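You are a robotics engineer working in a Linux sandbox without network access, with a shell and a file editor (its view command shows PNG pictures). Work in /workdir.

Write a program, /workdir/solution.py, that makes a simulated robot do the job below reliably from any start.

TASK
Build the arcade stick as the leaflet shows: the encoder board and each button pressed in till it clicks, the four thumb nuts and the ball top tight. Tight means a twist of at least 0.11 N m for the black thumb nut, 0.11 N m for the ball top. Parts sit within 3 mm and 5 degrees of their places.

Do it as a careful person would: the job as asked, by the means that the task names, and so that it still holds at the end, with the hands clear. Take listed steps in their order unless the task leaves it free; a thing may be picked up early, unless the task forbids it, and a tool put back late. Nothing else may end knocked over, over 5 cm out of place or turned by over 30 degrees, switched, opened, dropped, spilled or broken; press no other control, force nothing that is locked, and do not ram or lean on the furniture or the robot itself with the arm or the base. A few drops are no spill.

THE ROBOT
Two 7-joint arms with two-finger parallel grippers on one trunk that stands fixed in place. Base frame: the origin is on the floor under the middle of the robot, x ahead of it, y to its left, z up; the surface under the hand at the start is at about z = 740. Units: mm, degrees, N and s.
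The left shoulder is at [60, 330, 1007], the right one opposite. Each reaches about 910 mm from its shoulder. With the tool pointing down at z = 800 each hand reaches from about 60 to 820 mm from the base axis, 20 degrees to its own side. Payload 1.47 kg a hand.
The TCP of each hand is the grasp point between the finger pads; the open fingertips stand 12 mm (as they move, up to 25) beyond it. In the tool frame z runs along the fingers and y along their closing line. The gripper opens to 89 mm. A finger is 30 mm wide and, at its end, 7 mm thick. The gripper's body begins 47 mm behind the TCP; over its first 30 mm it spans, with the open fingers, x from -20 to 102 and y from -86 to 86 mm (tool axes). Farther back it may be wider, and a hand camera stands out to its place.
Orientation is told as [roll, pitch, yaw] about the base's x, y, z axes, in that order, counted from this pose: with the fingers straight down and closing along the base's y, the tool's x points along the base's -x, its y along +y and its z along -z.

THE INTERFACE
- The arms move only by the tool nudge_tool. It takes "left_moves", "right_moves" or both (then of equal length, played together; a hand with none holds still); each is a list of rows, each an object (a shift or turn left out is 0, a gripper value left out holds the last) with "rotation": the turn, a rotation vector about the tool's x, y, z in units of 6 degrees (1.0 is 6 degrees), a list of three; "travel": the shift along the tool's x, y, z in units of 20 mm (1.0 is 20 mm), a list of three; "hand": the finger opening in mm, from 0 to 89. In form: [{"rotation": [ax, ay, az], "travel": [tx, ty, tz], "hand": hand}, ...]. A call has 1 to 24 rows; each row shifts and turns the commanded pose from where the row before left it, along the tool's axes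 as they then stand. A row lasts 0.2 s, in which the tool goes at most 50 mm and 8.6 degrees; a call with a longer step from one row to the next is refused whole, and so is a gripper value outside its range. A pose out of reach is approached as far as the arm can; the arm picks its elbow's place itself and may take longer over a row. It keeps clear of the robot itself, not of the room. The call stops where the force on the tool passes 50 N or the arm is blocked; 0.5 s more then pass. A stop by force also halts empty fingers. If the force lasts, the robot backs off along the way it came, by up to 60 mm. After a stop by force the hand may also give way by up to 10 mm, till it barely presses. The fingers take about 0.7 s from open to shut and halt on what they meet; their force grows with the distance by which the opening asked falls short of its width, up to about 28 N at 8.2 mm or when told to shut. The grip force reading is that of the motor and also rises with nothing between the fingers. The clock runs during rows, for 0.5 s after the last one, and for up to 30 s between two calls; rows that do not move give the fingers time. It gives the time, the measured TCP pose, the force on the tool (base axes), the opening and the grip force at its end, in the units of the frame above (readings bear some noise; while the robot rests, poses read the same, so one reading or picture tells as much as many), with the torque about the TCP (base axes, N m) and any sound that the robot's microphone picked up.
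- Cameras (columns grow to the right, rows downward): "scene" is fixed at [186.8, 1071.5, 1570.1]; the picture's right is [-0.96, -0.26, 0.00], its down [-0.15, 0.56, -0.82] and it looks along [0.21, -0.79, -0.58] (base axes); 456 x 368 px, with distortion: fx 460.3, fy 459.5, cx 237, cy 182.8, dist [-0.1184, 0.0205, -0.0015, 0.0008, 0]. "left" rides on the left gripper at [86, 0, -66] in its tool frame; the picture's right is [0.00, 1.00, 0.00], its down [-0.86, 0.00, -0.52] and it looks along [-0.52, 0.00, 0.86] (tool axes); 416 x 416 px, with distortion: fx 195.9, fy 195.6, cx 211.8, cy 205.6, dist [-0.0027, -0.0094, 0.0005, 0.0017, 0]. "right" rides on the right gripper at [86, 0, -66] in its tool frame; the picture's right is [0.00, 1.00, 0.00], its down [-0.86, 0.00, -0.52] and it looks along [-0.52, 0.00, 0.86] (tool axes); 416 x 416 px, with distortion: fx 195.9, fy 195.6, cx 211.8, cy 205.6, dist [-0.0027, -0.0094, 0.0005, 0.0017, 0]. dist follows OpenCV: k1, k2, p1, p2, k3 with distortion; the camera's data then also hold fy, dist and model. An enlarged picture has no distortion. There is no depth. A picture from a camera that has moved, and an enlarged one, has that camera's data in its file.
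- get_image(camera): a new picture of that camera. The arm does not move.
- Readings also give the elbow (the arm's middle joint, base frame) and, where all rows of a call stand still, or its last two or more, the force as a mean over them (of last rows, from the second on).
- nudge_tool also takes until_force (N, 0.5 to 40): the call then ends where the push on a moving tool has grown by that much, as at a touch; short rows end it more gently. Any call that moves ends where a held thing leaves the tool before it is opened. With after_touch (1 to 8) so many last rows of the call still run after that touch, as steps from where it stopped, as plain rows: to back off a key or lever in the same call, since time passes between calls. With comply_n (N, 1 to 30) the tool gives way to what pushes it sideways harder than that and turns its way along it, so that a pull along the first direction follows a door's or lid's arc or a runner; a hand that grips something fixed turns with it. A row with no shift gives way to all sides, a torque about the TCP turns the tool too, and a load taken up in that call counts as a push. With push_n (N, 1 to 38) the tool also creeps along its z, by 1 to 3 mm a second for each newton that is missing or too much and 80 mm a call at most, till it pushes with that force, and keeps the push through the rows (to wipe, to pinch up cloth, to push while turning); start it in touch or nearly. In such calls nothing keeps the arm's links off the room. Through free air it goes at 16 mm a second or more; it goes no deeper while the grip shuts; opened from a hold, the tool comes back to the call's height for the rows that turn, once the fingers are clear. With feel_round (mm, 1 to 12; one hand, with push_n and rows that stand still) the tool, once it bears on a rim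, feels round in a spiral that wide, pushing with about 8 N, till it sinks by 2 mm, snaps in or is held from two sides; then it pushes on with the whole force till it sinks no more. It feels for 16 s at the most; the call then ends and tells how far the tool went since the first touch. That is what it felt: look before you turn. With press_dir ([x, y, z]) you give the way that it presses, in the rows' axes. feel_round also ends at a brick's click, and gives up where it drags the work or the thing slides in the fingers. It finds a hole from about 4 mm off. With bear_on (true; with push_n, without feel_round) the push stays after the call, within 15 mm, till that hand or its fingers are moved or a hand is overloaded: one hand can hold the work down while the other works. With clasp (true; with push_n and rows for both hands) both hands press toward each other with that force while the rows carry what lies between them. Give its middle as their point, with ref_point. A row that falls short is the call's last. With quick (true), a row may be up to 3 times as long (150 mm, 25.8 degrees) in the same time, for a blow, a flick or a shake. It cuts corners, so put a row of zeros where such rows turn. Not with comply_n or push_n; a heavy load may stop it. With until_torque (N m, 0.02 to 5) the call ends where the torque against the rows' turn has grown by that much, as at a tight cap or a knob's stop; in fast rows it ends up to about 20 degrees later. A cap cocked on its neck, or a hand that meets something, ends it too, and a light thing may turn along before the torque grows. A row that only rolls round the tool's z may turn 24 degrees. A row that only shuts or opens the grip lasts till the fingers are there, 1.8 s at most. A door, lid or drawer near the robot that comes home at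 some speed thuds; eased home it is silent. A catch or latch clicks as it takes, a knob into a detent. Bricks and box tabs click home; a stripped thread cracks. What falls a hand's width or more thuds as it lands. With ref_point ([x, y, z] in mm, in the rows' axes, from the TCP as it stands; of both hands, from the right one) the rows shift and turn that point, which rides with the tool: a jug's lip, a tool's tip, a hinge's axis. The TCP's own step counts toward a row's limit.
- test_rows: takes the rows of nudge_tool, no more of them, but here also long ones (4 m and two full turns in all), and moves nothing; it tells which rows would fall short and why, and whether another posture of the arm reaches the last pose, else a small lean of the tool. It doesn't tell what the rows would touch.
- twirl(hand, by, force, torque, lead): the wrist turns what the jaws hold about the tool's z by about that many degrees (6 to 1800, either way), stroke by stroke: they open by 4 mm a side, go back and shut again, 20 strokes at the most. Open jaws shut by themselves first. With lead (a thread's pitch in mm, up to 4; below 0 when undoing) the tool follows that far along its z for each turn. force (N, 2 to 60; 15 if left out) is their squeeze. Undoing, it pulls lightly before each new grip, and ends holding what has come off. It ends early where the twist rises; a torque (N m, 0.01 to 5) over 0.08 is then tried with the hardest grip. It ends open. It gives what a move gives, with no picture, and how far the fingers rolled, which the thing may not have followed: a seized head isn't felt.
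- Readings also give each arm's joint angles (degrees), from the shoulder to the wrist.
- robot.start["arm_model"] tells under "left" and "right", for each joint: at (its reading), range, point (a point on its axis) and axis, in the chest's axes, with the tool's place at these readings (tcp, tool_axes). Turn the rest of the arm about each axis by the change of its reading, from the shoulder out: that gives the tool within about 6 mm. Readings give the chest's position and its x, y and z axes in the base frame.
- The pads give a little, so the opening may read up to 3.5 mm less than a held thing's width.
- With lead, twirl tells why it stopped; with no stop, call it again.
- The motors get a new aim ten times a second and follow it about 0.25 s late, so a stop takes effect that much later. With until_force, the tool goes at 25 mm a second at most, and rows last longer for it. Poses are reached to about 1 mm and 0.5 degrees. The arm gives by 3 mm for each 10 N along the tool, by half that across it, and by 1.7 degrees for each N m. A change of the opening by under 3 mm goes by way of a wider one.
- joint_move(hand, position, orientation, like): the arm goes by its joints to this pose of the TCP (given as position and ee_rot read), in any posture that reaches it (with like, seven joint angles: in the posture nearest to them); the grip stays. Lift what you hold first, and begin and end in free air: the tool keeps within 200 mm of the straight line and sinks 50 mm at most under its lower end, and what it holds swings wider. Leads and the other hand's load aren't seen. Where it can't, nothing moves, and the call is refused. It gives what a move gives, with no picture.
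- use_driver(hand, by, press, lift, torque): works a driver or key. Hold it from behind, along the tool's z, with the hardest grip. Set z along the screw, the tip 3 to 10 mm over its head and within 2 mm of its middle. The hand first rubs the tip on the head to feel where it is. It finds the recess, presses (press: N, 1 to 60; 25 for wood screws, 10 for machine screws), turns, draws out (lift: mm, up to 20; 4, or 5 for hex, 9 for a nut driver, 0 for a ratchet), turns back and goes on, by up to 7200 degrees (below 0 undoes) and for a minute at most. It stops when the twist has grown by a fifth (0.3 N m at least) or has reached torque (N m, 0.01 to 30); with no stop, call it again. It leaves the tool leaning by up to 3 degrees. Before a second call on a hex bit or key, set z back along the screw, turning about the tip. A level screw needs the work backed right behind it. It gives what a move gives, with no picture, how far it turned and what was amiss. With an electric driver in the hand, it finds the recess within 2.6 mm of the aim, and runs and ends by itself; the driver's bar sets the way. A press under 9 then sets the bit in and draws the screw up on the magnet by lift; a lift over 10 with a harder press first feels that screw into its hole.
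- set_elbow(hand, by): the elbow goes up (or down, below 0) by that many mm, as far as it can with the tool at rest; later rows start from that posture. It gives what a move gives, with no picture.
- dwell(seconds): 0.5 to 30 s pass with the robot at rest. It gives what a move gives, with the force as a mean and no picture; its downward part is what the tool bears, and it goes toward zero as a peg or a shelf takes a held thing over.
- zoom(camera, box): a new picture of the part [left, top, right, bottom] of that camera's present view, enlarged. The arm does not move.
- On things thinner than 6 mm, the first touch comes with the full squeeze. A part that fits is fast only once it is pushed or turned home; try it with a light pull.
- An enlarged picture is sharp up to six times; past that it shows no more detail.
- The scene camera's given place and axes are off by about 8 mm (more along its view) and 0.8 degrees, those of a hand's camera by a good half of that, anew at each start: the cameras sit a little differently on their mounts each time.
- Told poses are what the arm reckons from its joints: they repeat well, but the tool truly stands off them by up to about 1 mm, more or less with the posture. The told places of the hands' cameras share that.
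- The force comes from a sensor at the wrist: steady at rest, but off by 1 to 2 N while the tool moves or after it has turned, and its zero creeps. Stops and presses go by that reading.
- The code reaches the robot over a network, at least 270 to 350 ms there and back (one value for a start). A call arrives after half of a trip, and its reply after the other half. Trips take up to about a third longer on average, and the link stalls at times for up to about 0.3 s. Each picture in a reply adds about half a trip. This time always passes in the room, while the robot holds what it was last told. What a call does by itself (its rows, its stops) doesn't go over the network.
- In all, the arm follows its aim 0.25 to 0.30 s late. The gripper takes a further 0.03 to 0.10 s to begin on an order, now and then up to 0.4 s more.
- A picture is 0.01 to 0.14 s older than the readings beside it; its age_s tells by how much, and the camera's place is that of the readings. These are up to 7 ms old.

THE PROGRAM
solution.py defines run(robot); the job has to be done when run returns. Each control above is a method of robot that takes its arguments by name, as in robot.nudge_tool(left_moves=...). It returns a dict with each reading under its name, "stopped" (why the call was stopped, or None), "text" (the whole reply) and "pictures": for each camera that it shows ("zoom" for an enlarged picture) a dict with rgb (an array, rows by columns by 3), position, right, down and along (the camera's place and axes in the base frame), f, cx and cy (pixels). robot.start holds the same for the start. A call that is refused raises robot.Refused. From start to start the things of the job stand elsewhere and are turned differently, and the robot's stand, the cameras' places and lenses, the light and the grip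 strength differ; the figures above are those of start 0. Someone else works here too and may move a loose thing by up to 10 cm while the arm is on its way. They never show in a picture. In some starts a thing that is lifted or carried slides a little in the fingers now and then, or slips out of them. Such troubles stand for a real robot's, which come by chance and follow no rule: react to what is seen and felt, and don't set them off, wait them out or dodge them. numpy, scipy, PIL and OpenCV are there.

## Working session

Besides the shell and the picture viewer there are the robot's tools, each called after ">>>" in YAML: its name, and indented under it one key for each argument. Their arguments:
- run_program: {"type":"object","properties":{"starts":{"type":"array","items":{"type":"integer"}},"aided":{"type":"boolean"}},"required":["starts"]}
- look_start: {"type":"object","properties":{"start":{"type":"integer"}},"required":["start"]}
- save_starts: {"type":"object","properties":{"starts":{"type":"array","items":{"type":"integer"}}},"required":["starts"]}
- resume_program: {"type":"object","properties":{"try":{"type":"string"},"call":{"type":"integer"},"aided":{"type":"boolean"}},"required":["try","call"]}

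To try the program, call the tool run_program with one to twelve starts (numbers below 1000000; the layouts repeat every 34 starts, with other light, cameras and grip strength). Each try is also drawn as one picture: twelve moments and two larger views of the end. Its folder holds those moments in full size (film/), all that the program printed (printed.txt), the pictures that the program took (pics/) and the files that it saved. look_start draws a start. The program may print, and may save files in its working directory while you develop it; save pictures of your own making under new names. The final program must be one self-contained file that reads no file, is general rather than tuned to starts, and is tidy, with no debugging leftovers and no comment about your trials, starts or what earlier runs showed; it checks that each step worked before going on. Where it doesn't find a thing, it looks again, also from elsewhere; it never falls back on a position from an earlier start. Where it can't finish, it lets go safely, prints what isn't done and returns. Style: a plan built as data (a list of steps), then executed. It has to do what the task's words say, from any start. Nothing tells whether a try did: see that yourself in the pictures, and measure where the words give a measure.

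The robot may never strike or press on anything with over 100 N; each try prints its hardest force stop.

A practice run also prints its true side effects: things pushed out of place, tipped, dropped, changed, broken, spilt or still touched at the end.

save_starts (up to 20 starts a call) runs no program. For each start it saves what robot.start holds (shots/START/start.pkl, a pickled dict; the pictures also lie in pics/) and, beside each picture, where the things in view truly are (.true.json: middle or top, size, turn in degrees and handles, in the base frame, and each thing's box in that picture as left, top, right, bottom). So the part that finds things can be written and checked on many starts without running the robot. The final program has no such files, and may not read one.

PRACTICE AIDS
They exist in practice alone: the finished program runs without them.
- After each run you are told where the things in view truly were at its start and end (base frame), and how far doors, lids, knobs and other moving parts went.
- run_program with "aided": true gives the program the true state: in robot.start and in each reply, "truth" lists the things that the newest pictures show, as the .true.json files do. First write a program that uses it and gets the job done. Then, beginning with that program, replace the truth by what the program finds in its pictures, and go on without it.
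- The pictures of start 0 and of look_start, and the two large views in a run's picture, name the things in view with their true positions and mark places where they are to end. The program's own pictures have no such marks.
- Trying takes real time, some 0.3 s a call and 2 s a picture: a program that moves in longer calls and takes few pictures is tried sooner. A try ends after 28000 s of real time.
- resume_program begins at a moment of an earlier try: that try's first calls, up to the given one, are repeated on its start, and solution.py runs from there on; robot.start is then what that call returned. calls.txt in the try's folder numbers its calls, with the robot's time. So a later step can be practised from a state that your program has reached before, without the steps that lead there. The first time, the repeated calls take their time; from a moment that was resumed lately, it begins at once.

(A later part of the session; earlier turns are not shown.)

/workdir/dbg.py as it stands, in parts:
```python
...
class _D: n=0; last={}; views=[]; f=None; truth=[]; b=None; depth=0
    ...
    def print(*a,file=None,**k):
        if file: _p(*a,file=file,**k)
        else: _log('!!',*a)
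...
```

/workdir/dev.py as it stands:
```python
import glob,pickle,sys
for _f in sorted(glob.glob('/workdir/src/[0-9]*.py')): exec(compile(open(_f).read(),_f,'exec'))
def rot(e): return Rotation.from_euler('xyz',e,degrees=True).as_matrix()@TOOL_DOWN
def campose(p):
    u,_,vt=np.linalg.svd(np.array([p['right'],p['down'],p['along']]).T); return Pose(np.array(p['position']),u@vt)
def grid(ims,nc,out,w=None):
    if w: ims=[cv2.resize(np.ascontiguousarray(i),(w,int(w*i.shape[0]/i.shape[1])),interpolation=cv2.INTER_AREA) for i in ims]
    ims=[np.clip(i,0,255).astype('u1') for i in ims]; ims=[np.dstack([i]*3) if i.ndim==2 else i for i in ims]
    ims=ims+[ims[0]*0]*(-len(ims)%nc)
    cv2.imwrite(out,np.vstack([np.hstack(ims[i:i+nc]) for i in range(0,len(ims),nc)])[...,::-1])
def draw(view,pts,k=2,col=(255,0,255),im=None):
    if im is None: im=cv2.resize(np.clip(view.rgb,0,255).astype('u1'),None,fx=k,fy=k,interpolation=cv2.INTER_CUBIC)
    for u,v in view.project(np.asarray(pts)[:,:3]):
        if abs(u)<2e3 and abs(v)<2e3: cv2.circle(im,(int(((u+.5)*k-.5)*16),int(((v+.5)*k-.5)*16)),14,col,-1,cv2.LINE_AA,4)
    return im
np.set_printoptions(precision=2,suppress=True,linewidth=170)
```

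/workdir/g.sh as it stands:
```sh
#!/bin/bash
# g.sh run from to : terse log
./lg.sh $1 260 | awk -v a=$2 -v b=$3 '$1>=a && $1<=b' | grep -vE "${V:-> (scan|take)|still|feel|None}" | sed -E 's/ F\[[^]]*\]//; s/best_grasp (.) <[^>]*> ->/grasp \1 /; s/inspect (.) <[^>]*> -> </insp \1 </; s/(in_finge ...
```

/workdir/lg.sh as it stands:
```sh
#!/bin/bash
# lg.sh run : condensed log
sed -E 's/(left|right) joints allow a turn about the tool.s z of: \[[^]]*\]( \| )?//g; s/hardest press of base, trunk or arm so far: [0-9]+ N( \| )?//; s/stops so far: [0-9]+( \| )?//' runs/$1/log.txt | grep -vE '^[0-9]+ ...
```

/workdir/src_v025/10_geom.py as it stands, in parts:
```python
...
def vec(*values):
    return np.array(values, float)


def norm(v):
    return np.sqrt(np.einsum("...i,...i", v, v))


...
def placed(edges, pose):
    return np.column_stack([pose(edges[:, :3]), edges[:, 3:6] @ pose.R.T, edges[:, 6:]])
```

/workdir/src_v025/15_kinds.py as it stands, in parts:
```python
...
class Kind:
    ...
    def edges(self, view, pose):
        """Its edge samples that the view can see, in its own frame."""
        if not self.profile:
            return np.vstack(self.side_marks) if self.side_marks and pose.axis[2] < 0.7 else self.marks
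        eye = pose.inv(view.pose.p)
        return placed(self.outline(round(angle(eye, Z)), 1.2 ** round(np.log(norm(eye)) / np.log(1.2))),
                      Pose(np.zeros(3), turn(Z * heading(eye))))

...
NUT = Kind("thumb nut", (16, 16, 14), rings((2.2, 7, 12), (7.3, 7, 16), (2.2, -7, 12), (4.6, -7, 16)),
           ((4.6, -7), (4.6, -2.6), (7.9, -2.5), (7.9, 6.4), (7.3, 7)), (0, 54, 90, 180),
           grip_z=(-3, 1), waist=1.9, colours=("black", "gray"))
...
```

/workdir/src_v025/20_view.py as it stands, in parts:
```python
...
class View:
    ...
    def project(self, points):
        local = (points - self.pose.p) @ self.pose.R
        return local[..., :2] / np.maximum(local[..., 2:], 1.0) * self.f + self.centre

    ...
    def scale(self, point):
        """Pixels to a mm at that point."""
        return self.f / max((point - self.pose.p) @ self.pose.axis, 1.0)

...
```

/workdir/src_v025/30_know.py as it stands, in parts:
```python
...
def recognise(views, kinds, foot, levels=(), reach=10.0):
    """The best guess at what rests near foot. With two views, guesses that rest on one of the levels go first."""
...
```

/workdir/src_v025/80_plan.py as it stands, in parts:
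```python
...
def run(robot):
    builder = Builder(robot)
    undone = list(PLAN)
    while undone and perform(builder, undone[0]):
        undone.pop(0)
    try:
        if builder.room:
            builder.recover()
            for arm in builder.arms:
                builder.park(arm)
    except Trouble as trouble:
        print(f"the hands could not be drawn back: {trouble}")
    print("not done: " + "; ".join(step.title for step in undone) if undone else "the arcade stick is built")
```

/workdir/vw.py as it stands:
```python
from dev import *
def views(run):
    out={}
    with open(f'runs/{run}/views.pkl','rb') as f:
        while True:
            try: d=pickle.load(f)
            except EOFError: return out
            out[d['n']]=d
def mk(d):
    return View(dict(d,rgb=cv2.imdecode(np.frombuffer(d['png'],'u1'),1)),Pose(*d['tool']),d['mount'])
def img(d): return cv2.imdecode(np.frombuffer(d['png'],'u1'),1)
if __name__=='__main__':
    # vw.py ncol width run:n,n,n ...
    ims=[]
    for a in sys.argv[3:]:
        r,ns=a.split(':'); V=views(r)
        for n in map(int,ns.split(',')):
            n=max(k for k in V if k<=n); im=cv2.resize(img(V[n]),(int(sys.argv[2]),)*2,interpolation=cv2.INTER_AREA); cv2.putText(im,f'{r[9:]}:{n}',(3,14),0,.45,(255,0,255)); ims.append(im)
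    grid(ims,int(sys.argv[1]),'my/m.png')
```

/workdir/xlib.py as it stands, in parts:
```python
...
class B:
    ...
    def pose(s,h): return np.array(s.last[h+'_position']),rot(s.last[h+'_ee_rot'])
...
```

>>> run_program:
  starts: [0,1,2,4,5,6,9,10,12,14,15,17]
  aided: true

```text
start 0: the program ran to its end; ended at 1738 s after 926 calls; force stops 0; side effects: none; picture: runs/025_start0/film.png
truly, at the start (base frame, mm): lever unit middle [490.0, -123.0, 797.0], turned 179.0 degrees; button panel middle [408.0, 345.0, 774.0], turned 0.0 degrees; shaft sleeve middle [544.0, -144.0, 767.0], turned 50.0 degrees; dust washer middle [286.0, -55.0, 764.0], turned -90.0 degrees; encoder board middle [573.0, -233.0, 754.0], turned 146.0 degrees; black thumb nut middle [327.0, -132.0, 758.0], turned 131.0 degrees; black thumb nut middle [248.0, 231.0, 758.0], turned -62.0 degrees; black thumb nut middle [390.0, 218.0, 758.0], turned 42.0 degrees; black thumb nut middle [545.0, -27.0, 758.0], turned -96.0 degrees; large button middle [273.0, -140.0, 764.0], turned 61.0 degrees; large button middle [574.0, -354.0, 764.0], turned 80.0 degrees; large button middle [405.0, -118.0, 764.0], turned 134.0 degrees; large button middle [370.0, -390.0, 753.0], turned -177.0 degrees; large button middle [501.0, -313.0, 764.0], turned -153.0 degrees; large button middle [494.0, -374.0, 753.0], turned -81.0 degrees; large button middle [383.0, -223.0, 764.0], turned -32.0 degrees
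truly, at the end (base frame, mm): lever unit middle [495.0, -10.0, 800.0], turned -180.0 degrees; button panel middle [403.0, 345.0, 774.0], turned 1.0 degrees; shaft sleeve middle [618.0, -80.0, 747.0], turned -155.0 degrees; dust washer middle [286.0, -55.0, 764.0], turned -90.0 degrees; encoder board middle [434.0, 13.0, 767.0], turned -90.0 degrees; black thumb nut middle [327.0, -132.0, 758.0], turned 131.0 degrees; black thumb nut middle [248.0, 231.0, 758.0], turned -62.0 degrees; black thumb nut middle [390.0, 218.0, 758.0], turned 42.0 degrees; black thumb nut middle [545.0, -27.0, 758.0], turned -96.0 degrees; large button middle [273.0, -140.0, 764.0], turned 61.0 degrees; large button middle [574.0, -354.0, 764.0], turned 80.0 degrees; large button middle [405.0, -118.0, 764.0], turned 134.0 degrees; large button middle [370.0, -390.0, 753.0], turned -177.0 degrees; large button middle [501.0, -313.0, 764.0], turned -153.0 degrees; large button middle [494.0, -374.0, 753.0], turned -81.0 degrees; large button middle [383.0, -223.0, 764.0], turned -32.0 degrees

start 1: the program ran to its end; ended at 1594 s after 755 calls; force stops 0; side effects: none; picture: runs/025_start1/film.png
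truly, at the start (base frame, mm): lever unit middle [527.0, -146.0, 797.0], turned -161.0 degrees; button panel middle [458.0, 345.0, 774.0], turned 0.0 degrees; shaft sleeve middle [526.0, 227.0, 767.0], turned -7.0 degrees; dust washer middle [336.0, -55.0, 764.0], turned -90.0 degrees; encoder board middle [609.0, -333.0, 753.0], turned -126.0 degrees; black thumb nut middle [279.0, 277.0, 747.0], turned 163.0 degrees; black thumb nut middle [368.0, 27.0, 758.0], turned 77.0 degrees; black thumb nut middle [314.0, 51.0, 758.0], turned 88.0 degrees; black thumb nut middle [325.0, -134.0, 758.0], turned 131.0 degrees; large button middle [609.0, -28.0, 764.0], turned 14.0 degrees; large button middle [388.0, -258.0, 764.0], turned -94.0 degrees; large button middle [626.0, -213.0, 764.0], turned 163.0 degrees; large button middle [534.0, -227.0, 764.0], turned -16.0 degrees; large button middle [454.0, -379.0, 753.0], turned -35.0 degrees; large button middle [429.0, -315.0, 764.0], turned 127.0 degrees; large button middle [261.0, -229.0, 755.0], turned 122.0 degrees
truly, at the end (base frame, mm): lever unit middle [541.0, -42.0, 799.0], turned 144.0 degrees; button panel middle [486.0, 54.0, 823.0], turned -89.0 degrees; shaft sleeve middle [526.0, 227.0, 767.0], turned -7.0 degrees; dust washer middle [336.0, -55.0, 764.0], turned -90.0 degrees; encoder board middle [483.0, 13.0, 767.0], turned -90.0 degrees; black thumb nut middle [279.0, 277.0, 747.0], turned 163.0 degrees; black thumb nut middle [368.0, 27.0, 758.0], turned 77.0 degrees; black thumb nut middle [314.0, 51.0, 758.0], turned 88.0 degrees; black thumb nut middle [325.0, -134.0, 758.0], turned 131.0 degrees; large button middle [609.0, -28.0, 764.0], turned 14.0 degrees; large button middle [388.0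, -258.0, 764.0], turned -94.0 degrees; large button middle [626.0, -213.0, 764.0], turned 163.0 degrees; large button middle [534.0, -227.0, 764.0], turned -16.0 degrees; large button middle [454.0, -379.0, 753.0], turned -35.0 degrees; large button middle [429.0, -315.0, 764.0], turned 127.0 degrees; large button middle [261.0, -229.0, 755.0], turned 122.0 degrees

start 2: the program ran to its end; ended at 2895 s after 1534 calls; force stops 0; side effects: none; picture: runs/025_start2/film.png
truly, at the start (base frame, mm): lever unit middle [608.0, -272.0, 786.0], turned 3.0 degrees; button panel middle [408.0, 395.0, 774.0], turned 0.0 degrees; shaft sleeve middle [400.0, -148.0, 767.0], turned 8.0 degrees; dust washer middle [286.0, -5.0, 764.0], turned -90.0 degrees; encoder board middle [534.0, -126.0, 759.0], turned -83.0 degrees; black thumb nut middle [209.0, 73.0, 747.0], turned 102.0 degrees; black thumb nut middle [512.0, 270.0, 758.0], turned -112.0 degrees; black thumb nut middle [294.0, 278.0, 758.0], turned -60.0 degrees; black thumb nut middle [546.0, 273.0, 758.0], turned 64.0 degrees; large button middle [634.0, -201.0, 753.0], turned 27.0 degrees; large button middle [243.0, -266.0, 764.0], turned -24.0 degrees; large button middle [551.0, -2.0, 764.0], turned -88.0 degrees; large button middle [462.0, -66.0, 764.0], turned -162.0 degrees; large button middle [288.0, -128.0, 764.0], turned -143.0 degrees; large button middle [342.0, -231.0, 764.0], turned -20.0 degrees; large button middle [450.0, -324.0, 753.0], turned -158.0 degrees
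truly, at the end (base frame, mm): lever unit middle [429.0, 183.0, 802.0], turned 0.0 degrees; button panel middle [433.0, 104.0, 807.0], turned -90.0 degrees; shaft sleeve middle [430.0, 183.0, 821.0], turned 10.0 degrees; dust washer middle [430.0, 182.0, 810.0], turned -91.0 degrees; encoder board middle [433.0, 63.0, 767.0], turned -90.0 degrees; black thumb nut middle [299.0, -151.0, 759.0], turned -129.0 degrees; black thumb nut middle [359.0, -13.0, 820.0], turned -126.0 degrees; black thumb nut middle [353.0, 244.0, 759.0], turned -24.0 degrees; black thumb nut middle [505.0, -13.0, 820.0], turned -26.0 degrees; large button middle [394.0, 119.0, 804.0], turned 28.0 degrees; large button middle [433.0, 118.0, 804.0], turned 42.0 degrees; large button middle [447.0, 81.0, 804.0], turned -39.0 degrees; large button middle [408.0, 82.0, 804.0], turned -175.0 degrees; large button middle [447.0, 44.0, 804.0], turned -111.0 degrees; large button middle [408.0, 45.0, 804.0], turned -22.0 degrees; large button middle [402.0, 8.0, 804.0], turned -153.0 degrees

start 4: the program ran to its end; ended at 2410 s after 1208 calls; force stops 0; side effects: none; picture: runs/025_start4/film.png
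truly, at the start (base frame, mm): lever unit middle [413.0, -256.0, 797.0], turned 19.0 degrees; button panel middle [408.0, 395.0, 774.0], turned 0.0 degrees; shaft sleeve middle [417.0, -195.0, 767.0], turned 4.0 degrees; dust washer middle [286.0, -5.0, 764.0], turned -90.0 degrees; encoder board middle [597.0, -188.0, 754.0], turned -16.0 degrees; black thumb nut middle [402.0, 290.0, 758.0], turned 94.0 degrees; black thumb nut middle [334.0, 284.0, 758.0], turned 93.0 degrees; black thumb nut middle [560.0, -44.0, 758.0], turned 57.0 degrees; black thumb nut middle [239.0, 200.0, 758.0], turned -4.0 degrees; large button middle [240.0, -73.0, 764.0], turned 170.0 degrees; large button middle [340.0, -219.0, 764.0], turned -29.0 degrees; large button middle [252.0, -137.0, 764.0], turned -133.0 degrees; large button middle [491.0, -324.0, 753.0], turned 21.0 degrees; large button middle [495.0, -231.0, 764.0], turned 123.0 degrees; large button middle [272.0, 91.0, 764.0], turned 53.0 degrees; large button middle [270.0, -196.0, 764.0], turned -112.0 degrees
truly, at the end (base frame, mm): lever unit middle [429.0, 182.0, 802.0], turned 90.0 degrees; button panel middle [434.0, 104.0, 807.0], turned -90.0 degrees; shaft sleeve middle [429.0, 182.0, 821.0], turned 4.0 degrees; dust washer middle [430.0, 183.0, 810.0], turned -108.0 degrees; encoder board middle [433.0, 63.0, 767.0], turned 90.0 degrees; black thumb nut middle [506.0, -13.0, 820.0], turned 109.0 degrees; black thumb nut middle [360.0, 223.0, 820.0], turned 119.0 degrees; black thumb nut middle [506.0, 223.0, 820.0], turned -140.0 degrees; black thumb nut middle [360.0, -13.0, 820.0], turned 31.0 degrees; large button middle [434.0, 118.0, 804.0], turned -140.0 degrees; large button middle [395.0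, 118.0, 804.0], turned -35.0 degrees; large button middle [448.0, 81.0, 804.0], turned -132.0 degrees; large button middle [409.0, 81.0, 804.0], turned 12.0 degrees; large button middle [408.0, 44.0, 804.0], turned 120.0 degrees; large button middle [447.0, 44.0, 804.0], turned 54.0 degrees; large button middle [441.0, 7.0, 804.0], turned -101.0 degrees

start 5: the program ran to its end; ended at 4314 s after 2125 calls; force stops 0; side effects: none; picture: runs/025_start5/film.png
truly, at the start (base frame, mm): lever unit middle [529.0, -130.0, 797.0], turned -166.0 degrees; button panel middle [408.0, 395.0, 774.0], turned 0.0 degrees; shaft sleeve middle [325.0, 163.0, 767.0], turned -85.0 degrees; dust washer middle [286.0, -5.0, 764.0], turned -90.0 degrees; encoder board middle [608.0, -182.0, 749.0], turned 80.0 degrees; black thumb nut middle [416.0, 284.0, 758.0], turned 65.0 degrees; black thumb nut middle [203.0, 333.0, 747.0], turned -158.0 degrees; black thumb nut middle [315.0, 295.0, 758.0], turned 52.0 degrees; black thumb nut middle [239.0, -70.0, 758.0], turned 127.0 degrees; large button middle [560.0, 47.0, 764.0], turned 61.0 degrees; large button middle [601.0, -288.0, 753.0], turned 26.0 degrees; large button middle [265.0, 93.0, 764.0], turned -23.0 degrees; large button middle [478.0, -212.0, 764.0], turned 179.0 degrees; large button middle [412.0, -269.0, 764.0], turned 36.0 degrees; large button middle [319.0, -203.0, 764.0], turned 17.0 degrees; large button middle [208.0, -229.0, 755.0], turned 127.0 degrees
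truly, at the end (base frame, mm): lever unit middle [429.0, 183.0, 802.0], turned -180.0 degrees; button panel middle [434.0, 105.0, 807.0], turned -90.0 degrees; shaft sleeve middle [429.0, 183.0, 821.0], turned -52.0 degrees; dust washer middle [428.0, 183.0, 810.0], turned -94.0 degrees; encoder board middle [542.0, 80.0, 769.0], turned 90.0 degrees; black thumb nut middle [506.0, -13.0, 820.0], turned 81.0 degrees; black thumb nut middle [278.0, -211.0, 759.0], turned -124.0 degrees; black thumb nut middle [360.0, 223.0, 820.0], turned 131.0 degrees; black thumb nut middle [506.0, 223.0, 820.0], turned 98.0 degrees; large button middle [561.0, 46.0, 764.0], turned 62.0 degrees; large button middle [395.0, 119.0, 804.0], turned 37.0 degrees; large button middle [409.0, 82.0, 804.0], turned -22.0 degrees; large button middle [448.0, 82.0, 804.0], turned -179.0 degrees; large button middle [448.0, 45.0, 804.0], turned -117.0 degrees; large button middle [409.0, 45.0, 804.0], turned 16.0 degrees; large button middle [442.0, 8.0, 804.0], turned 84.0 degrees

start 6: the program ran to its end; ended at 1386 s after 634 calls; force stops 0; side effects: none; picture: runs/025_start6/film.png
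truly, at the start (base frame, mm): lever unit middle [533.0, -100.0, 797.0], turned -90.0 degrees; button panel middle [408.0, 395.0, 774.0], turned 0.0 degrees; shaft sleeve middle [494.0, -148.0, 767.0], turned -46.0 degrees; dust washer middle [286.0, -5.0, 764.0], turned -90.0 degrees; encoder board middle [570.0, -208.0, 758.0], turned -63.0 degrees; black thumb nut middle [477.0, 292.0, 758.0], turned -112.0 degrees; black thumb nut middle [228.0, 200.0, 747.0], turned -124.0 degrees; black thumb nut middle [227.0, 318.0, 747.0], turned -56.0 degrees; black thumb nut middle [247.0, 266.0, 758.0], turned -15.0 degrees; large button middle [471.0, -199.0, 764.0], turned 119.0 degrees; large button middle [381.0, -337.0, 753.0], turned -166.0 degrees; large button middle [273.0, -138.0, 764.0], turned -142.0 degrees; large button middle [481.0, -334.0, 753.0], turned -46.0 degrees; large button middle [264.0, -292.0, 764.0], turned 147.0 degrees; large button middle [448.0, -83.0, 764.0], turned 146.0 degrees; large button middle [371.0, -72.0, 764.0], turned -97.0 degrees
truly, at the end (base frame, mm): lever unit middle [482.0, 135.0, 809.0], turned 29.0 degrees; button panel middle [429.0, 113.0, 822.0], turned -87.0 degrees; shaft sleeve middle [495.0, -148.0, 767.0], turned -46.0 degrees; dust washer middle [287.0, -5.0, 764.0], turned -90.0 degrees; encoder board middle [435.0, 63.0, 767.0], turned -90.0 degrees; black thumb nut middle [478.0, 292.0, 758.0], turned -112.0 degrees; black thumb nut middle [228.0, 200.0, 747.0], turned -124.0 degrees; black thumb nut middle [227.0, 318.0, 747.0], turned -56.0 degrees; black thumb nut middle [248.0, 266.0, 758.0], turned -15.0 degrees; large button middle [472.0, -199.0, 764.0], turned 119.0 degrees; large button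 middle [381.0, -337.0, 753.0], turned -166.0 degrees; large button middle [274.0, -138.0, 764.0], turned -142.0 degrees; large button middle [481.0, -334.0, 753.0], turned -46.0 degrees; large button middle [265.0, -292.0, 764.0], turned 147.0 degrees; large button middle [449.0, -83.0, 764.0], turned 146.0 degrees; large button middle [372.0, -72.0, 764.0], turned -97.0 degrees

start 9: the program ran to its end; ended at 5023 s after 2369 calls; force stops 4, the hardest at 50 N; side effects: none; picture: runs/025_start9/film.png
truly, at the start (base frame, mm): lever unit middle [323.0, -138.0, 797.0], turned -174.0 degrees; button panel middle [408.0, 345.0, 774.0], turned 0.0 degrees; shaft sleeve middle [308.0, -259.0, 767.0], turned -172.0 degrees; dust washer middle [286.0, -55.0, 764.0], turned -90.0 degrees; encoder board middle [559.0, -124.0, 759.0], turned 90.0 degrees; black thumb nut middle [296.0, 120.0, 758.0], turned 129.0 degrees; black thumb nut middle [384.0, -122.0, 758.0], turned 133.0 degrees; black thumb nut middle [220.0, 152.0, 747.0], turned -9.0 degrees; black thumb nut middle [565.0, 46.0, 758.0], turned -76.0 degrees; large button middle [254.0, -250.0, 764.0], turned 91.0 degrees; large button middle [303.0, -204.0, 764.0], turned 175.0 degrees; large button middle [359.0, -385.0, 753.0], turned -124.0 degrees; large button middle [256.0, -137.0, 764.0], turned -45.0 degrees; large button middle [401.0, -233.0, 764.0], turned -127.0 degrees; large button middle [290.0, -386.0, 755.0], turned -162.0 degrees; large button middle [402.0, -176.0, 764.0], turned 67.0 degrees
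truly, at the end (base frame, mm): lever unit middle [319.0, -112.0, 797.0], turned -141.0 degrees; button panel middle [452.0, 52.0, 807.0], turned -81.0 degrees; dust washer middle [345.0, -51.0, 752.0], turned -133.0 degrees; encoder board middle [583.0, -14.0, 758.0], turned 90.0 degrees; black thumb nut middle [361.0, 157.0, 820.0], turned 86.0 degrees; black thumb nut middle [543.0, -53.0, 820.0], turned 61.0 degrees; black thumb nut middle [399.0, -76.0, 820.0], turned 9.0 degrees; black thumb nut middle [505.0, 180.0, 820.0], turned 120.0 degrees; large button middle [450.0, 66.0, 804.0], turned 105.0 degrees; large button middle [411.0, 60.0, 804.0], turned 169.0 degrees; large button middle [431.0, 26.0, 804.0], turned -98.0 degrees; large button middle [470.0, 32.0, 804.0], turned -37.0 degrees; large button middle [437.0, -11.0, 804.0], turned -160.0 degrees; large button middle [476.0, -4.0, 804.0], turned 132.0 degrees; large button middle [437.0, -48.0, 804.0], turned 57.0 degrees; large button middle [476.0, -42.0, 804.0], turned 91.0 degrees

start 10: the program ran to its end; ended at 1645 s after 654 calls; force stops 0; side effects: none; picture: runs/025_start10/film.png
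truly, at the start (base frame, mm): lever unit middle [583.0, -150.0, 797.0], turned -90.0 degrees; button panel middle [458.0, 345.0, 774.0], turned 0.0 degrees; shaft sleeve middle [385.0, -197.0, 767.0], turned -34.0 degrees; dust washer middle [336.0, -55.0, 764.0], turned -90.0 degrees; encoder board middle [626.0, -226.0, 754.0], turned -20.0 degrees; black thumb nut middle [316.0, 76.0, 758.0], turned -112.0 degrees; black thumb nut middle [376.0, 11.0, 758.0], turned -78.0 degrees; black thumb nut middle [372.0, 85.0, 758.0], turned -10.0 degrees; black thumb nut middle [323.0, 112.0, 758.0], turned -173.0 degrees; large button middle [260.0, -225.0, 755.0], turned 109.0 degrees; large button middle [332.0, -229.0, 764.0], turned 70.0 degrees; large button middle [455.0, -269.0, 764.0], turned 69.0 degrees; large button middle [425.0, -155.0, 764.0], turned -2.0 degrees; large button middle [448.0, -212.0, 764.0], turned 0.0 degrees; large button middle [387.0, -377.0, 753.0], turned 134.0 degrees; large button middle [322.0, -387.0, 755.0], turned 171.0 degrees
truly, at the end (base frame, mm): lever unit middle [479.0, 133.0, 802.0], turned 0.0 degrees; button panel middle [481.0, 219.0, 805.0], turned -31.0 degrees; shaft sleeve middle [385.0, -197.0, 767.0], turned -34.0 degrees; dust washer middle [336.0, -55.0, 764.0], turned -90.0 degrees; encoder board middle [598.0, -194.0, 756.0], turned 3.0 degrees; black thumb nut middle [316.0, 76.0, 758.0], turned -112.0 degrees; black thumb nut middle [376.0, 11.0, 758.0], turned -77.0 degrees; black thumb nut middle [372.0, 85.0, 758.0], turned -10.0 degrees; black thumb nut middle [323.0, 112.0, 758.0], turned -173.0 degrees; large button middle [260.0, -225.0, 755.0], turned 109.0 degrees; large button middle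 [332.0, -229.0, 764.0], turned 71.0 degrees; large button middle [455.0, -269.0, 764.0], turned 69.0 degrees; large button middle [425.0, -155.0, 764.0], turned -1.0 degrees; large button middle [448.0, -212.0, 764.0], turned 0.0 degrees; large button middle [387.0, -377.0, 753.0], turned 134.0 degrees; large button middle [322.0, -387.0, 755.0], turned 171.0 degrees

start 12: the program ran to its end; ended at 3051 s after 1508 calls; force stops 0; side effects: none; picture: runs/025_start12/film.png
truly, at the start (base frame, mm): lever unit middle [583.0, -150.0, 797.0], turned -90.0 degrees; button panel middle [458.0, 345.0, 774.0], turned 0.0 degrees; shaft sleeve middle [281.0, 117.0, 756.0], turned 53.0 degrees; dust washer middle [336.0, -55.0, 764.0], turned -90.0 degrees; encoder board middle [632.0, -331.0, 753.0], turned -132.0 degrees; black thumb nut middle [276.0, -49.0, 747.0], turned -69.0 degrees; black thumb nut middle [419.0, 220.0, 758.0], turned -28.0 degrees; black thumb nut middle [489.0, 218.0, 758.0], turned 136.0 degrees; black thumb nut middle [314.0, 235.0, 758.0], turned 98.0 degrees; large button middle [609.0, 6.0, 764.0], turned 84.0 degrees; large button middle [302.0, -197.0, 764.0], turned 23.0 degrees; large button middle [444.0, -281.0, 764.0], turned -86.0 degrees; large button middle [316.0, -289.0, 764.0], turned 157.0 degrees; large button middle [321.0, -371.0, 753.0], turned -151.0 degrees; large button middle [430.0, -191.0, 764.0], turned 93.0 degrees; large button middle [378.0, -179.0, 764.0], turned 29.0 degrees
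truly, at the end (base frame, mm): lever unit middle [479.0, 133.0, 802.0], turned -90.0 degrees; button panel middle [484.0, 55.0, 807.0], turned -90.0 degrees; shaft sleeve middle [479.0, 132.0, 821.0], turned -13.0 degrees; dust washer middle [342.0, -45.0, 765.0], turned -83.0 degrees; encoder board middle [483.0, 13.0, 767.0], turned -90.0 degrees; black thumb nut middle [556.0, -63.0, 820.0], turned -12.0 degrees; black thumb nut middle [556.0, 173.0, 820.0], turned 0.0 degrees; black thumb nut middle [410.0, -63.0, 820.0], turned 147.0 degrees; black thumb nut middle [410.0, 173.0, 820.0], turned 121.0 degrees; large button middle [445.0, 69.0, 804.0], turned 113.0 degrees; large button middle [484.0, 69.0, 804.0], turned 26.0 degrees; large button middle [459.0, 32.0, 804.0], turned -82.0 degrees; large button middle [498.0, 32.0, 804.0], turned -49.0 degrees; large button middle [498.0, -5.0, 804.0], turned -145.0 degrees; large button middle [459.0, -5.0, 804.0], turned 125.0 degrees; large button middle [453.0, -42.0, 804.0], turned 30.0 degrees

start 14: the program ran to its end; ended at 3148 s after 1579 calls; force stops 0; side effects: none; picture: runs/025_start14/film.png
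truly, at the start (base frame, mm): lever unit middle [447.0, -152.0, 797.0], turned 65.0 degrees; button panel middle [408.0, 395.0, 774.0], turned 0.0 degrees; shaft sleeve middle [274.0, -137.0, 767.0], turned -31.0 degrees; dust washer middle [286.0, -5.0, 764.0], turned -90.0 degrees; encoder board middle [621.0, -266.0, 748.0], turned 131.0 degrees; black thumb nut middle [242.0, 11.0, 758.0], turned -102.0 degrees; black thumb nut middle [576.0, 119.0, 758.0], turned -59.0 degrees; black thumb nut middle [210.0, -139.0, 747.0], turned -162.0 degrees; black thumb nut middle [205.0, 228.0, 747.0], turned -103.0 degrees; large button middle [527.0, -274.0, 764.0], turned 104.0 degrees; large button middle [345.0, -172.0, 764.0], turned 66.0 degrees; large button middle [239.0, -80.0, 764.0], turned -96.0 degrees; large button middle [428.0, -284.0, 764.0], turned 147.0 degrees; large button middle [574.0, -179.0, 764.0], turned -80.0 degrees; large button middle [559.0, 16.0, 764.0], turned -64.0 degrees; large button middle [457.0, -81.0, 764.0], turned -33.0 degrees
truly, at the end (base frame, mm): lever unit middle [428.0, 183.0, 802.0], turned 180.0 degrees; button panel middle [433.0, 105.0, 807.0], turned -90.0 degrees; shaft sleeve middle [428.0, 183.0, 821.0], turned -38.0 degrees; dust washer middle [428.0, 183.0, 810.0], turned -104.0 degrees; encoder board middle [460.0, 26.0, 764.0], turned 91.0 degrees; black thumb nut middle [359.0, -13.0, 820.0], turned 1.0 degrees; black thumb nut middle [359.0, 224.0, 820.0], turned 92.0 degrees; black thumb nut middle [505.0, -12.0, 820.0], turned 152.0 degrees; black thumb nut middle [505.0, 223.0, 820.0], turned 32.0 degrees; large button middle [433.0, 119.0, 804.0], turned 95.0 degrees; large button middle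 [394.0, 119.0, 804.0], turned 65.0 degrees; large button middle [447.0, 82.0, 804.0], turned -94.0 degrees; large button middle [408.0, 82.0, 804.0], turned 144.0 degrees; large button middle [408.0, 45.0, 804.0], turned -79.0 degrees; large button middle [447.0, 45.0, 804.0], turned -80.0 degrees; large button middle [441.0, 8.0, 804.0], turned -33.0 degrees

start 15: the program ran to its end; ended at 2933 s after 1525 calls; force stops 0; side effects: none; picture: runs/025_start15/film.png
truly, at the start (base frame, mm): lever unit middle [534.0, -75.0, 797.0], turned -76.0 degrees; button panel middle [408.0, 395.0, 774.0], turned 0.0 degrees; shaft sleeve middle [366.0, 270.0, 767.0], turned 35.0 degrees; dust washer middle [286.0, -5.0, 764.0], turned -90.0 degrees; encoder board middle [606.0, -230.0, 748.0], turned 83.0 degrees; black thumb nut middle [516.0, 269.0, 758.0], turned 121.0 degrees; black thumb nut middle [563.0, 251.0, 758.0], turned -6.0 degrees; black thumb nut middle [226.0, 45.0, 747.0], turned 20.0 degrees; black thumb nut middle [552.0, 138.0, 758.0], turned -118.0 degrees; large button middle [250.0, 115.0, 764.0], turned -168.0 degrees; large button middle [528.0, -175.0, 764.0], turned -151.0 degrees; large button middle [458.0, -111.0, 764.0], turned 22.0 degrees; large button middle [472.0, -323.0, 755.0], turned 169.0 degrees; large button middle [403.0, -199.0, 764.0], turned 167.0 degrees; large button middle [372.0, -343.0, 753.0], turned 50.0 degrees; large button middle [270.0, -216.0, 764.0], turned 47.0 degrees
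truly, at the end (base frame, mm): lever unit middle [429.0, 183.0, 802.0], turned 1.0 degrees; button panel middle [434.0, 105.0, 807.0], turned -90.0 degrees; shaft sleeve middle [429.0, 183.0, 821.0], turned 35.0 degrees; dust washer middle [429.0, 183.0, 810.0], turned -90.0 degrees; encoder board middle [433.0, 63.0, 767.0], turned 90.0 degrees; black thumb nut middle [360.0, 223.0, 820.0], turned 166.0 degrees; black thumb nut middle [505.0, 223.0, 820.0], turned 40.0 degrees; black thumb nut middle [360.0, -13.0, 820.0], turned -164.0 degrees; black thumb nut middle [506.0, -13.0, 820.0], turned 2.0 degrees; large button middle [395.0, 119.0, 804.0], turned -168.0 degrees; large button middle [434.0, 119.0, 804.0], turned -101.0 degrees; large button middle [409.0, 82.0, 804.0], turned 22.0 degrees; large button middle [448.0, 82.0, 804.0], turned 168.0 degrees; large button middle [409.0, 45.0, 804.0], turned -147.0 degrees; large button middle [448.0, 45.0, 804.0], turned 34.0 degrees; large button middle [442.0, 8.0, 804.0], turned 48.0 degrees

start 17: the program ran to its end; ended at 3656 s after 1767 calls; force stops 0; side effects: none; picture: runs/025_start17/film.png
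truly, at the start (base frame, mm): lever unit middle [614.0, -261.0, 786.0], turned 6.0 degrees; button panel middle [408.0, 395.0, 774.0], turned 0.0 degrees; shaft sleeve middle [335.0, -195.0, 767.0], turned -65.0 degrees; dust washer middle [286.0, -5.0, 764.0], turned -90.0 degrees; encoder board middle [520.0, -111.0, 759.0], turned 96.0 degrees; black thumb nut middle [201.0, 11.0, 747.0], turned -13.0 degrees; black thumb nut middle [451.0, -102.0, 758.0], turned 83.0 degrees; black thumb nut middle [271.0, 297.0, 758.0], turned 52.0 degrees; black thumb nut middle [406.0, 269.0, 758.0], turned 157.0 degrees; large button middle [416.0, -260.0, 764.0], turned -115.0 degrees; large button middle [538.0, -286.0, 764.0], turned -139.0 degrees; large button middle [329.0, -296.0, 764.0], turned 108.0 degrees; large button middle [334.0, -85.0, 764.0], turned -31.0 degrees; large button middle [269.0, -223.0, 764.0], turned 88.0 degrees; large button middle [551.0, -23.0, 764.0], turned -13.0 degrees; large button middle [249.0, -106.0, 764.0], turned -177.0 degrees
truly, at the end (base frame, mm): lever unit middle [428.0, 183.0, 802.0], turned 0.0 degrees; button panel middle [433.0, 104.0, 807.0], turned -90.0 degrees; shaft sleeve middle [408.0, -87.0, 758.0], turned -60.0 degrees; dust washer middle [429.0, 182.0, 810.0], turned -89.0 degrees; encoder board middle [433.0, 63.0, 767.0], turned 90.0 degrees; black thumb nut middle [505.0, 223.0, 820.0], turned 121.0 degrees; black thumb nut middle [360.0, -13.0, 820.0], turned 152.0 degrees; black thumb nut middle [506.0, -13.0, 820.0], turned 43.0 degrees; black thumb nut middle [359.0, 223.0, 820.0], turned 64.0 degrees; large button middle [394.0, 118.0, 804.0], turned -116.0 degrees; large button middle [433.0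, 118.0, 804.0], turned 147.0 degrees; large button middle [447.0, 81.0, 804.0], turned 105.0 degrees; large button middle [408.0, 81.0, 804.0], turned -33.0 degrees; large button middle [448.0, 44.0, 804.0], turned 84.0 degrees; large button middle [409.0, 44.0, 804.0], turned -28.0 degrees; large button middle [442.0, 7.0, 804.0], turned 177.0 degrees
```

```bash
cd /workdir; cat > sm.py <<'E'
# sm.py run... : troubles per step, terse
import sys,re,itertools
for r in sys.argv[1:]:
    print('##',r); out=[]
    for l in open(f'runs/{r}/log.txt'):
        if '=====' in l: out.append([l.split()[0]+' '+re.sub(r'.*fit the | at .*|\n| button','',l)])
        elif ('!!' in l or 'CRASH' in l or 'ELBOW' in l or 'passed' in l) and '!! at' not in l and out:
            m=re.sub(r'^\d+ \d+s +(!! )?(fit the .*?\): )?','',l.strip()); m=re.sub(r'the |encoder |thumb |large |small |shaft | unit|dust | top','',m)
            m=re.sub(r'TESTDROP (high)?.*',r'DROP\1',m); m=re.sub(r'.*slipped out.*','slip',m); m=re.sub('not done.*','NOTDONE',m)
            if not(m=='slip' and 'DROP' in out[-1][-1]) and 'is built' not in m: out[-1].append(l.split()[0]+':'+m[:38])
    for o in out:
        if len(o)>1 and not all('DROP' in x for x in o[1:]):
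            print(o[0],'|',*[(g:=list(g))[0]+(f' x{len(g)}' if len(g)>1 else '')+';' for k,g in [(k,list(g)) for k,g in itertools.groupby(o[1:],lambda x:x.split(':',1)[1])] ] if 0 else [g[0]+(f' x{len(g)}' if len(g)>1 else '')+';' for g in [list(g) for k,g in itertools.groupby(o[1:],lambda x:x.split(':',1)[1])]])
    print('  clean drops:',sum(len(o)-1 for o in out if all('DROP' in x for x in o[1:])))
E
sed -i 's/\[(g:=list(g)).*if 0 else //' sm.py; python3 sm.py $(cd runs; ls -d 025_* | sort -V)
```

```text
## 025_start0
54 encoder board | 67:DROP; 86:way to board is blocked;
127 lever unit | 139:DROP x2; 284:no lever is to be found;
284 button panel | 361:panel does not go on studs x8; 926:NOTDONE;
  clean drops: 0
## 025_start1
86 lever unit | 97:DROP; 203:no lever is to be found;
203 button panel | 263:hands were stopped with panel: stopped; 347:panel does not go on studs x5; 753:no button panel is to be found; 755:NOTDONE;
  clean drops: 0
## 025_start2
306 thumb nut | 345:fingers did not close on nut x8;
576 red large | 588:DROP x2; 617:button does not go into its hole;
  clean drops: 15
## 025_start4
114 lever unit | 125:DROP; 141:lever is no longer where it was seen; 178:DROP;
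269 thumb nut | 281:DROP x2; 337:nut has slid in fingers; 338:DROP;
393 thumb nut | 416:nut has slid in fingers;
540 blue large | 554:DROP x2; 591:fingers did not close on button; 614:DROP x2;
  clean drops: 4
## 025_start5
53 encoder board | 67:DROP; 84:way to board is blocked x7;
311 thumb nut | 319:nut is no longer where it was seen; 341:DROP x2;
543 blue large | 632:no blue button is to be found;
933 green large | 944:fingers met something beside button; 967:DROPhigh;
1193 small | 1658:no button is to be found;
  clean drops: 14
## 025_start6
105 lever unit | 117:DROP; 245:no lever is to be found;
245 button panel | 318:panel does not go on studs x3; 545:hands were stopped with panel: stopped; 632:no button panel is to be found; 634:NOTDONE;
  clean drops: 1
## 025_start9
54 encoder board | 67:DROP; 79:board is out of reach; 98:DROP; 121:there is no room for fingers round boa; 134:board is out of reach; 142:there is no room for fingers round boa x2; 246:board is out of reach;
246 lever unit | 257:DROP; 398:no lever is to be found;
551 thumb nut | 583:nudge_tool stopped in row 24 (right ha; 583:right arm was stopped: stopped in row ; 584:nudge_tool stopped in row 3 (right han; 584:right arm was stopped: stopped in row ; 585:nudge_tool stopped in row 4 (right han; 585:right arm was stopped: stopped in row ; 586:nudge_tool stopped in row 4 (right han; 586:right arm was stopped: stopped in row ; 674:DROPhigh;
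1451 shaft sleeve | 1462:DROP x2; 1554:sleeve does not sit in its seat; 2090:no sleeve is to be found;
2090 dust washer | 2113:slip; 2148:fingers did not close on washer; 2167:DROP; 2189:fingers did not close on washer x5;
2277 ball top | 2367:no ball is to be found;
  clean drops: 10
## 025_start10
54 encoder board | 67:DROP; 199:board is no longer where it was seen; 273:fingers met something beside board x3; 434:there is no room for fingers round boa; 451:way to board is blocked x2;
496 button panel | 571:hands were stopped with panel: stopped; 652:no button panel is to be found; 654:NOTDONE;
  clean drops: 0
## 025_start12
303 thumb nut | 325:fingers met something beside nut x2;
1107 shaft sleeve | 1118:DROP; 1138:fingers met something beside sleeve; 1162:sleeve has slid in fingers; 1186:ELBOW nudge_tool [np.float64(319.91146 x2; 1242:DROP;
1280 dust washer | 1307:DROP; 1413:no washer is to be found;
  clean drops: 11
## 025_start14
53 encoder board | 64:fingers met something beside board; 84:DROP; 106:fingers met something beside board; 117:way to board is blocked x5;
162 lever unit | 175:DROP x3; 333:fingers met something beside lever x4;
928 blue large | 938:button is no longer where it was seen;
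  clean drops: 11
## 025_start15
274 thumb nut | 288:slip; 305:DROP x2;
354 thumb nut | 403:fingers did not close on nut; 426:slip; 469:DROPhigh; 509:DROP;
655 blue large | 668:DROP; 674:button is not in its hole;
1265 ball top | 1277:DROP x2; 1361:ball has slid in fingers x2; 1453:DROPhigh;
  clean drops: 8
## 025_start17
53 encoder board | 67:slip; 84:fingers did not close on board;
1303 shaft sleeve | 1314:DROP x2; 1370:sleeve has slid in fingers x2; 1417:left arm finds no clear way x4;
1428 dust washer | 1428:left arm finds no clear way; 1445:DROP;
1502 ball top | 1580:DROP x2; 1664:ball has slid in fingers;
  clean drops: 12
```

```bash
cd /workdir; V='> scan|None|move_case|recover|!! at' W=170 ./g.sh 025_start2 306 400 | head -50
```

```text
306 618s ===== thumb nut at (73, 118) cpu 72
339 677s insp L <black thumb [209.7 73. 747.4] t180 0.68> TRUE[nut [0.7 0. 0.4] t180] 
339 677s grasp L G([209.7 73. 771.9]y92.7t0 c0.1 gap4.0 o27) 
341 684s feel L [209.7 73. 791.9]y92.7t0 -> 0.54 at [0. -0.1 0.5]
342 684s still (v342) [-0.1 -0.6 0. ] 0.66
344 688s feel L [209.7 73. 771.9]y92.7t0 -> 0.54 at [0.3 -0. 0.5]
344 688s > take L <black thumb [209.7 73. 747.4] t180 1.00> 15.80
345 690s !! thumb nut at (73, 118): the fingers did not close on the thumb nut
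358 715s insp L <black thumb [210.5 71.2 747.4] t180 0.68> TRUE[nut [0.5 -0.8 0.4] t180] 
358 715s grasp L G([210.5 71.2 771.9]y-160.2t0 c0.1 gap6.4 o27) 
360 722s feel L [210.5 71.2 791.9]y-160.2t0 -> 0.24 at [-0.5 0.1 0.2]
361 722s still (v361) [-0.2 0.5 0. ] 0.64
363 726s feel L [210.5 71.2 771.9]y-160.2t0 -> 0.64 at [-0.1 -0.6 0.6]
363 726s > take L <black thumb [210.5 71.2 747.4] t180 1.00> 15.80
364 727s !! thumb nut at (73, 118): the fingers did not close on the thumb nut
377 755s insp L <black thumb [210.7 70.6 747.4] t180 0.68> TRUE[nut [-0.3 -1.4 0.4] t180] 
377 755s grasp L G([210.7 70.6 771.9]y59.5t0 c0.5 gap3.2 o27) 
380 764s feel L [210.7 70.6 791.9]y59.5t0 -> 0.84 at [-0.1 0.1 0.8]
381 764s still (v381) [0.4 0.7 0. ] 0.65
383 768s feel L [210.7 70.6 771.9]y59.5t0 -> 0.04 at [0.1 -0.2 0. ]
383 768s > take L <black thumb [210.7 70.6 747.4] t180 1.00> 15.80
384 770s !! thumb nut at (73, 118): the fingers did not close on the thumb nut
397 797s insp L <black thumb [212.5 69.8 747.4] t180 0.65> TRUE[nut [0.5 -1.2 0.4] t180] 
397 797s grasp L G([212.5 69.8 771.9]y162.1t0 c2.6 gap1.8 o23) 
399 805s feel L [212.5 69.8 791.9]y162.1t0 -> 0.34 at [-0.1 0.1 0.3]
400 805s still (v400) [-0.2 0.8 0. ] 0.66
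```

```bash
cd /workdir; for r in runs/02[45]_*; do grep -h -B1 -A1 -E 'take . <\w+ thumb.*t180' $r/log.txt | grep -v '^--' | paste - - - | sed -E "s/^/${r:5} /; s/ +/ /g; s/[0-9]+s //g; s/F\[[^]]*\] j3=\S+//; s/fit the.*\): //; s/> take . <black thumb//" | cut -c1-190; done
```

```text
024_start11 363 feel L [252.5 84.5 771.5]y-166.2t0 -> 0.39 at [-0.2 -1.1 0.4] 	363  [252.5 84.5 747. ] t180 1.00> 15.80	365 > hand_over L
025_start14 574 feel R [205.7 227.4 771.4]y-120.0t0 -> 0.59 at [0.3 0.5 0.6] 	574  [205.7 227.4 746.9] t180 1.00> 15.80	576 > hand_over R
025_start14 636 feel L [ 209.5 -139.2 771.4]y-150.0t0 -> 0.19 at [-0.2 0.2 0.2] 	636  [ 209.5 -139.2 746.9] t180 1.00> 15.80	638 > hand_over L
025_start14 743 feel R [294. -47.5 782.4]y-90.0t0 -> 0.29 at [-0. -0.2 0.3] 	743  [294. -47.5 757.9] t180 1.00> 15.80	745 > hand_over R
025_start15 402 feel R [212.9 92.9 771.4]y180.0t0 -> 0.44 at [-0. -0.1 0.4] 	402  [223.9 92.9 746.9] t180 1.00> 15.80	403 !! the fingers did not close on the thumb nut
025_start15 422 feel R [212.6 91.8 771.4]y180.0t0 -> 0.04 at [-0.1 0.1 0. ] 	422  [223.6 91.8 746.9] t180 1.00> 15.80	424 > hand_over R
025_start17 399 feel L [200.6 10.9 771.6]y180.0t0 -> 0.29 at [-0.7 0. 0.3] 	399  [200.6 10.9 747.1] t180 1.00> 15.80	401 > hand_over L
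025_start2 344 feel L [209.7 73. 771.9]y92.7t0 -> 0.54 at [ 0.3 -0. 0.5] 	344  [209.7 73. 747.4] t180 1.00> 15.80	345 !! the fingers did not close on the thumb nut
025_start2 363 feel L [210.5 71.2 771.9]y-160.2t0 -> 0.64 at [-0.1 -0.6 0.6] 	363  [210.5 71.2 747.4] t180 1.00> 15.80	364 !! the fingers did not close on the thumb nut
025_start2 383 feel L [210.7 70.6 771.9]y59.5t0 -> 0.04 at [ 0.1 -0.2 0. ] 	383  [210.7 70.6 747.4] t180 1.00> 15.80	384 !! the fingers did not close on the thumb nut
025_start2 402 feel L [212.5 69.8 771.9]y162.1t0 -> 0.54 at [ 0.4 -0.7 0.5] 	402  [212.5 69.8 747.4] t180 1.00> 15.80	403 !! the fingers did not close on the thumb nut
025_start2 422 feel L [211.9 68.9 771.9]y-165.1t0 -> 0.54 at [ 0.2 -0.5 0.5] 	422  [211.9 68.9 747.4] t180 1.00> 15.80	423 !! the fingers did not close on the thumb nut
025_start2 441 feel L [212. 67.2 771.9]y125.2t0 -> 1.14 at [ 0.2 -0. 1.1] 	441  [212. 67.2 747.4] t180 1.00> 15.80	442 !! the fingers did not close on the thumb nut
025_start2 461 feel L [210.7 67.9 771.9]y60.0t0 -> 0.34 at [-0.8 0.1 0.3] 	461  [210.7 67.9 747.4] t180 1.00> 15.80	462 !! the fingers did not close on the thumb nut
025_start2 481 feel L [211.5 67.9 771.9]y-165.1t0 -> 0.34 at [ 0.8 -0.1 0.3] 	481  [211.5 67.9 747.4] t180 1.00> 15.80	482 !! the fingers did not close on the thumb nut
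025_start5 470 feel R [203.3 333.3 771.9]y-180.0t0 -> 0.29 at [-0.4 -0.2 0.3] 	470  [203.3 333.3 747.4] t180 1.00> 15.80	472 > hand_over R
```

```bash
cd /workdir; python3 vw.py 4 330 025_start2:337,339,342,361; ls runs/025_start2/pics | head -3;  ls runs/025_start2/pics | wc -l
```

```text
000_left.json
000_left.png
000_right.json
666
```

View /workdir/my/m.png

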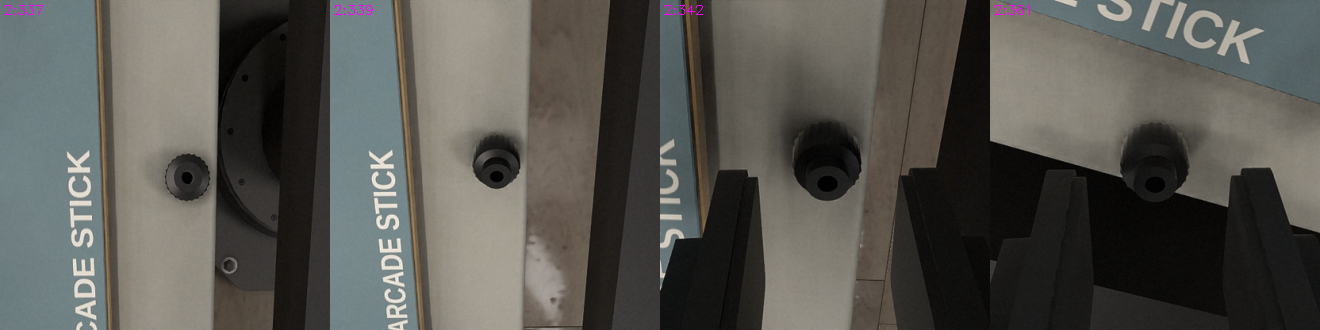

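```bash
cd /workdir; export OMP_NUM_THREADS=1 OPENBLAS_NUM_THREADS=1; grep -H -E 'inspect.*-> <\w+ thumb.* t90 0.[5-9]' runs/025_*/log.txt | cut -c6-24 | tr '\n' ' '; grep -H -E 'in_fingers.*thumb.* t(8|9)[0-9] 1.00' runs/025_*/log.txt | cut -c6-34| tr '\n' ' '; cat > t.py <<'E'
from ev import *
ims=[]
import subprocess
for l in subprocess.getoutput(r"grep -H -E 'still' -B3 runs/025_*/log.txt | grep -A3 -E 'best_grasp.*thumb.* t90' | grep still").split('\n')[:3]+['runs/025_start2/log.txt:342 x']:
    run=l.split('/')[1]; n=int(l.split(':')[1].split()[0]); d=views(run)[n]; v=mk(d)
    T=min((t for t in d['truth'] if 'nut' in t['name']),key=lambda t:norm(v.project(vec(*t['centre']))-208)); c=vec(*T['centre'])
    t=recognise([v],[NUT],c-Z*7.5,reach=5); print(run,n,T['tilt'],t.score,v.scale(c))
    im=cv2.resize(np.clip(255*(v.rgb/255)**.5,0,255).astype('u1'),None,fx=3,fy=3,interpolation=cv2.INTER_CUBIC)
    im=draw(v,placed(NUT.edges(v,t.pose),t.pose),3,im=im); u,w=(v.project(t.pose.p)*3).astype(int); ims.append(cv2.getRectSubPix(im,(360,360),(float(u),float(w))))
grid(ims,4,'my/m.png')
E
python3 t.py
```

```text
025_start12/log.txt 025_start14/log.txt 025_start14/log.txt 025_start15/log.txt 025_start15/log.txt 025_start4/log.txt: 025_start4/log.txt: 025_start5/log.txt: 025_start9/log.txt: 025_start9/log.txt: 025_start9/log.txt: 025_start9/log.txt: 025_start12/log.txt:488 1015s 025_start14/log.txt:648 1381s 025_start14/log.txt:754 1579s 025_start14/log.txt:833 1728s 025_start15/log.txt:448 930s  025_start15/log.txt:494 1014s 025_start17/log.txt:411 860s  025_start4/log.txt:416 836s i 025_start4/log.txt:444 893s i 025_start9/log.txt:636 1434s  025_start9/log.txt:662 1479s  025_start9/log.txt:776 1704s  025_start9/log.txt:853 1846s  025_start12 479 90 0.7178755312664293 5.49574496915652
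025_start14 614 90 0.779279453507679 5.510867527658684
025_start14 825 90 0.729168103809602 5.511340243660526
025_start2 342 180 0.679315003421078 5.464038557985024
```

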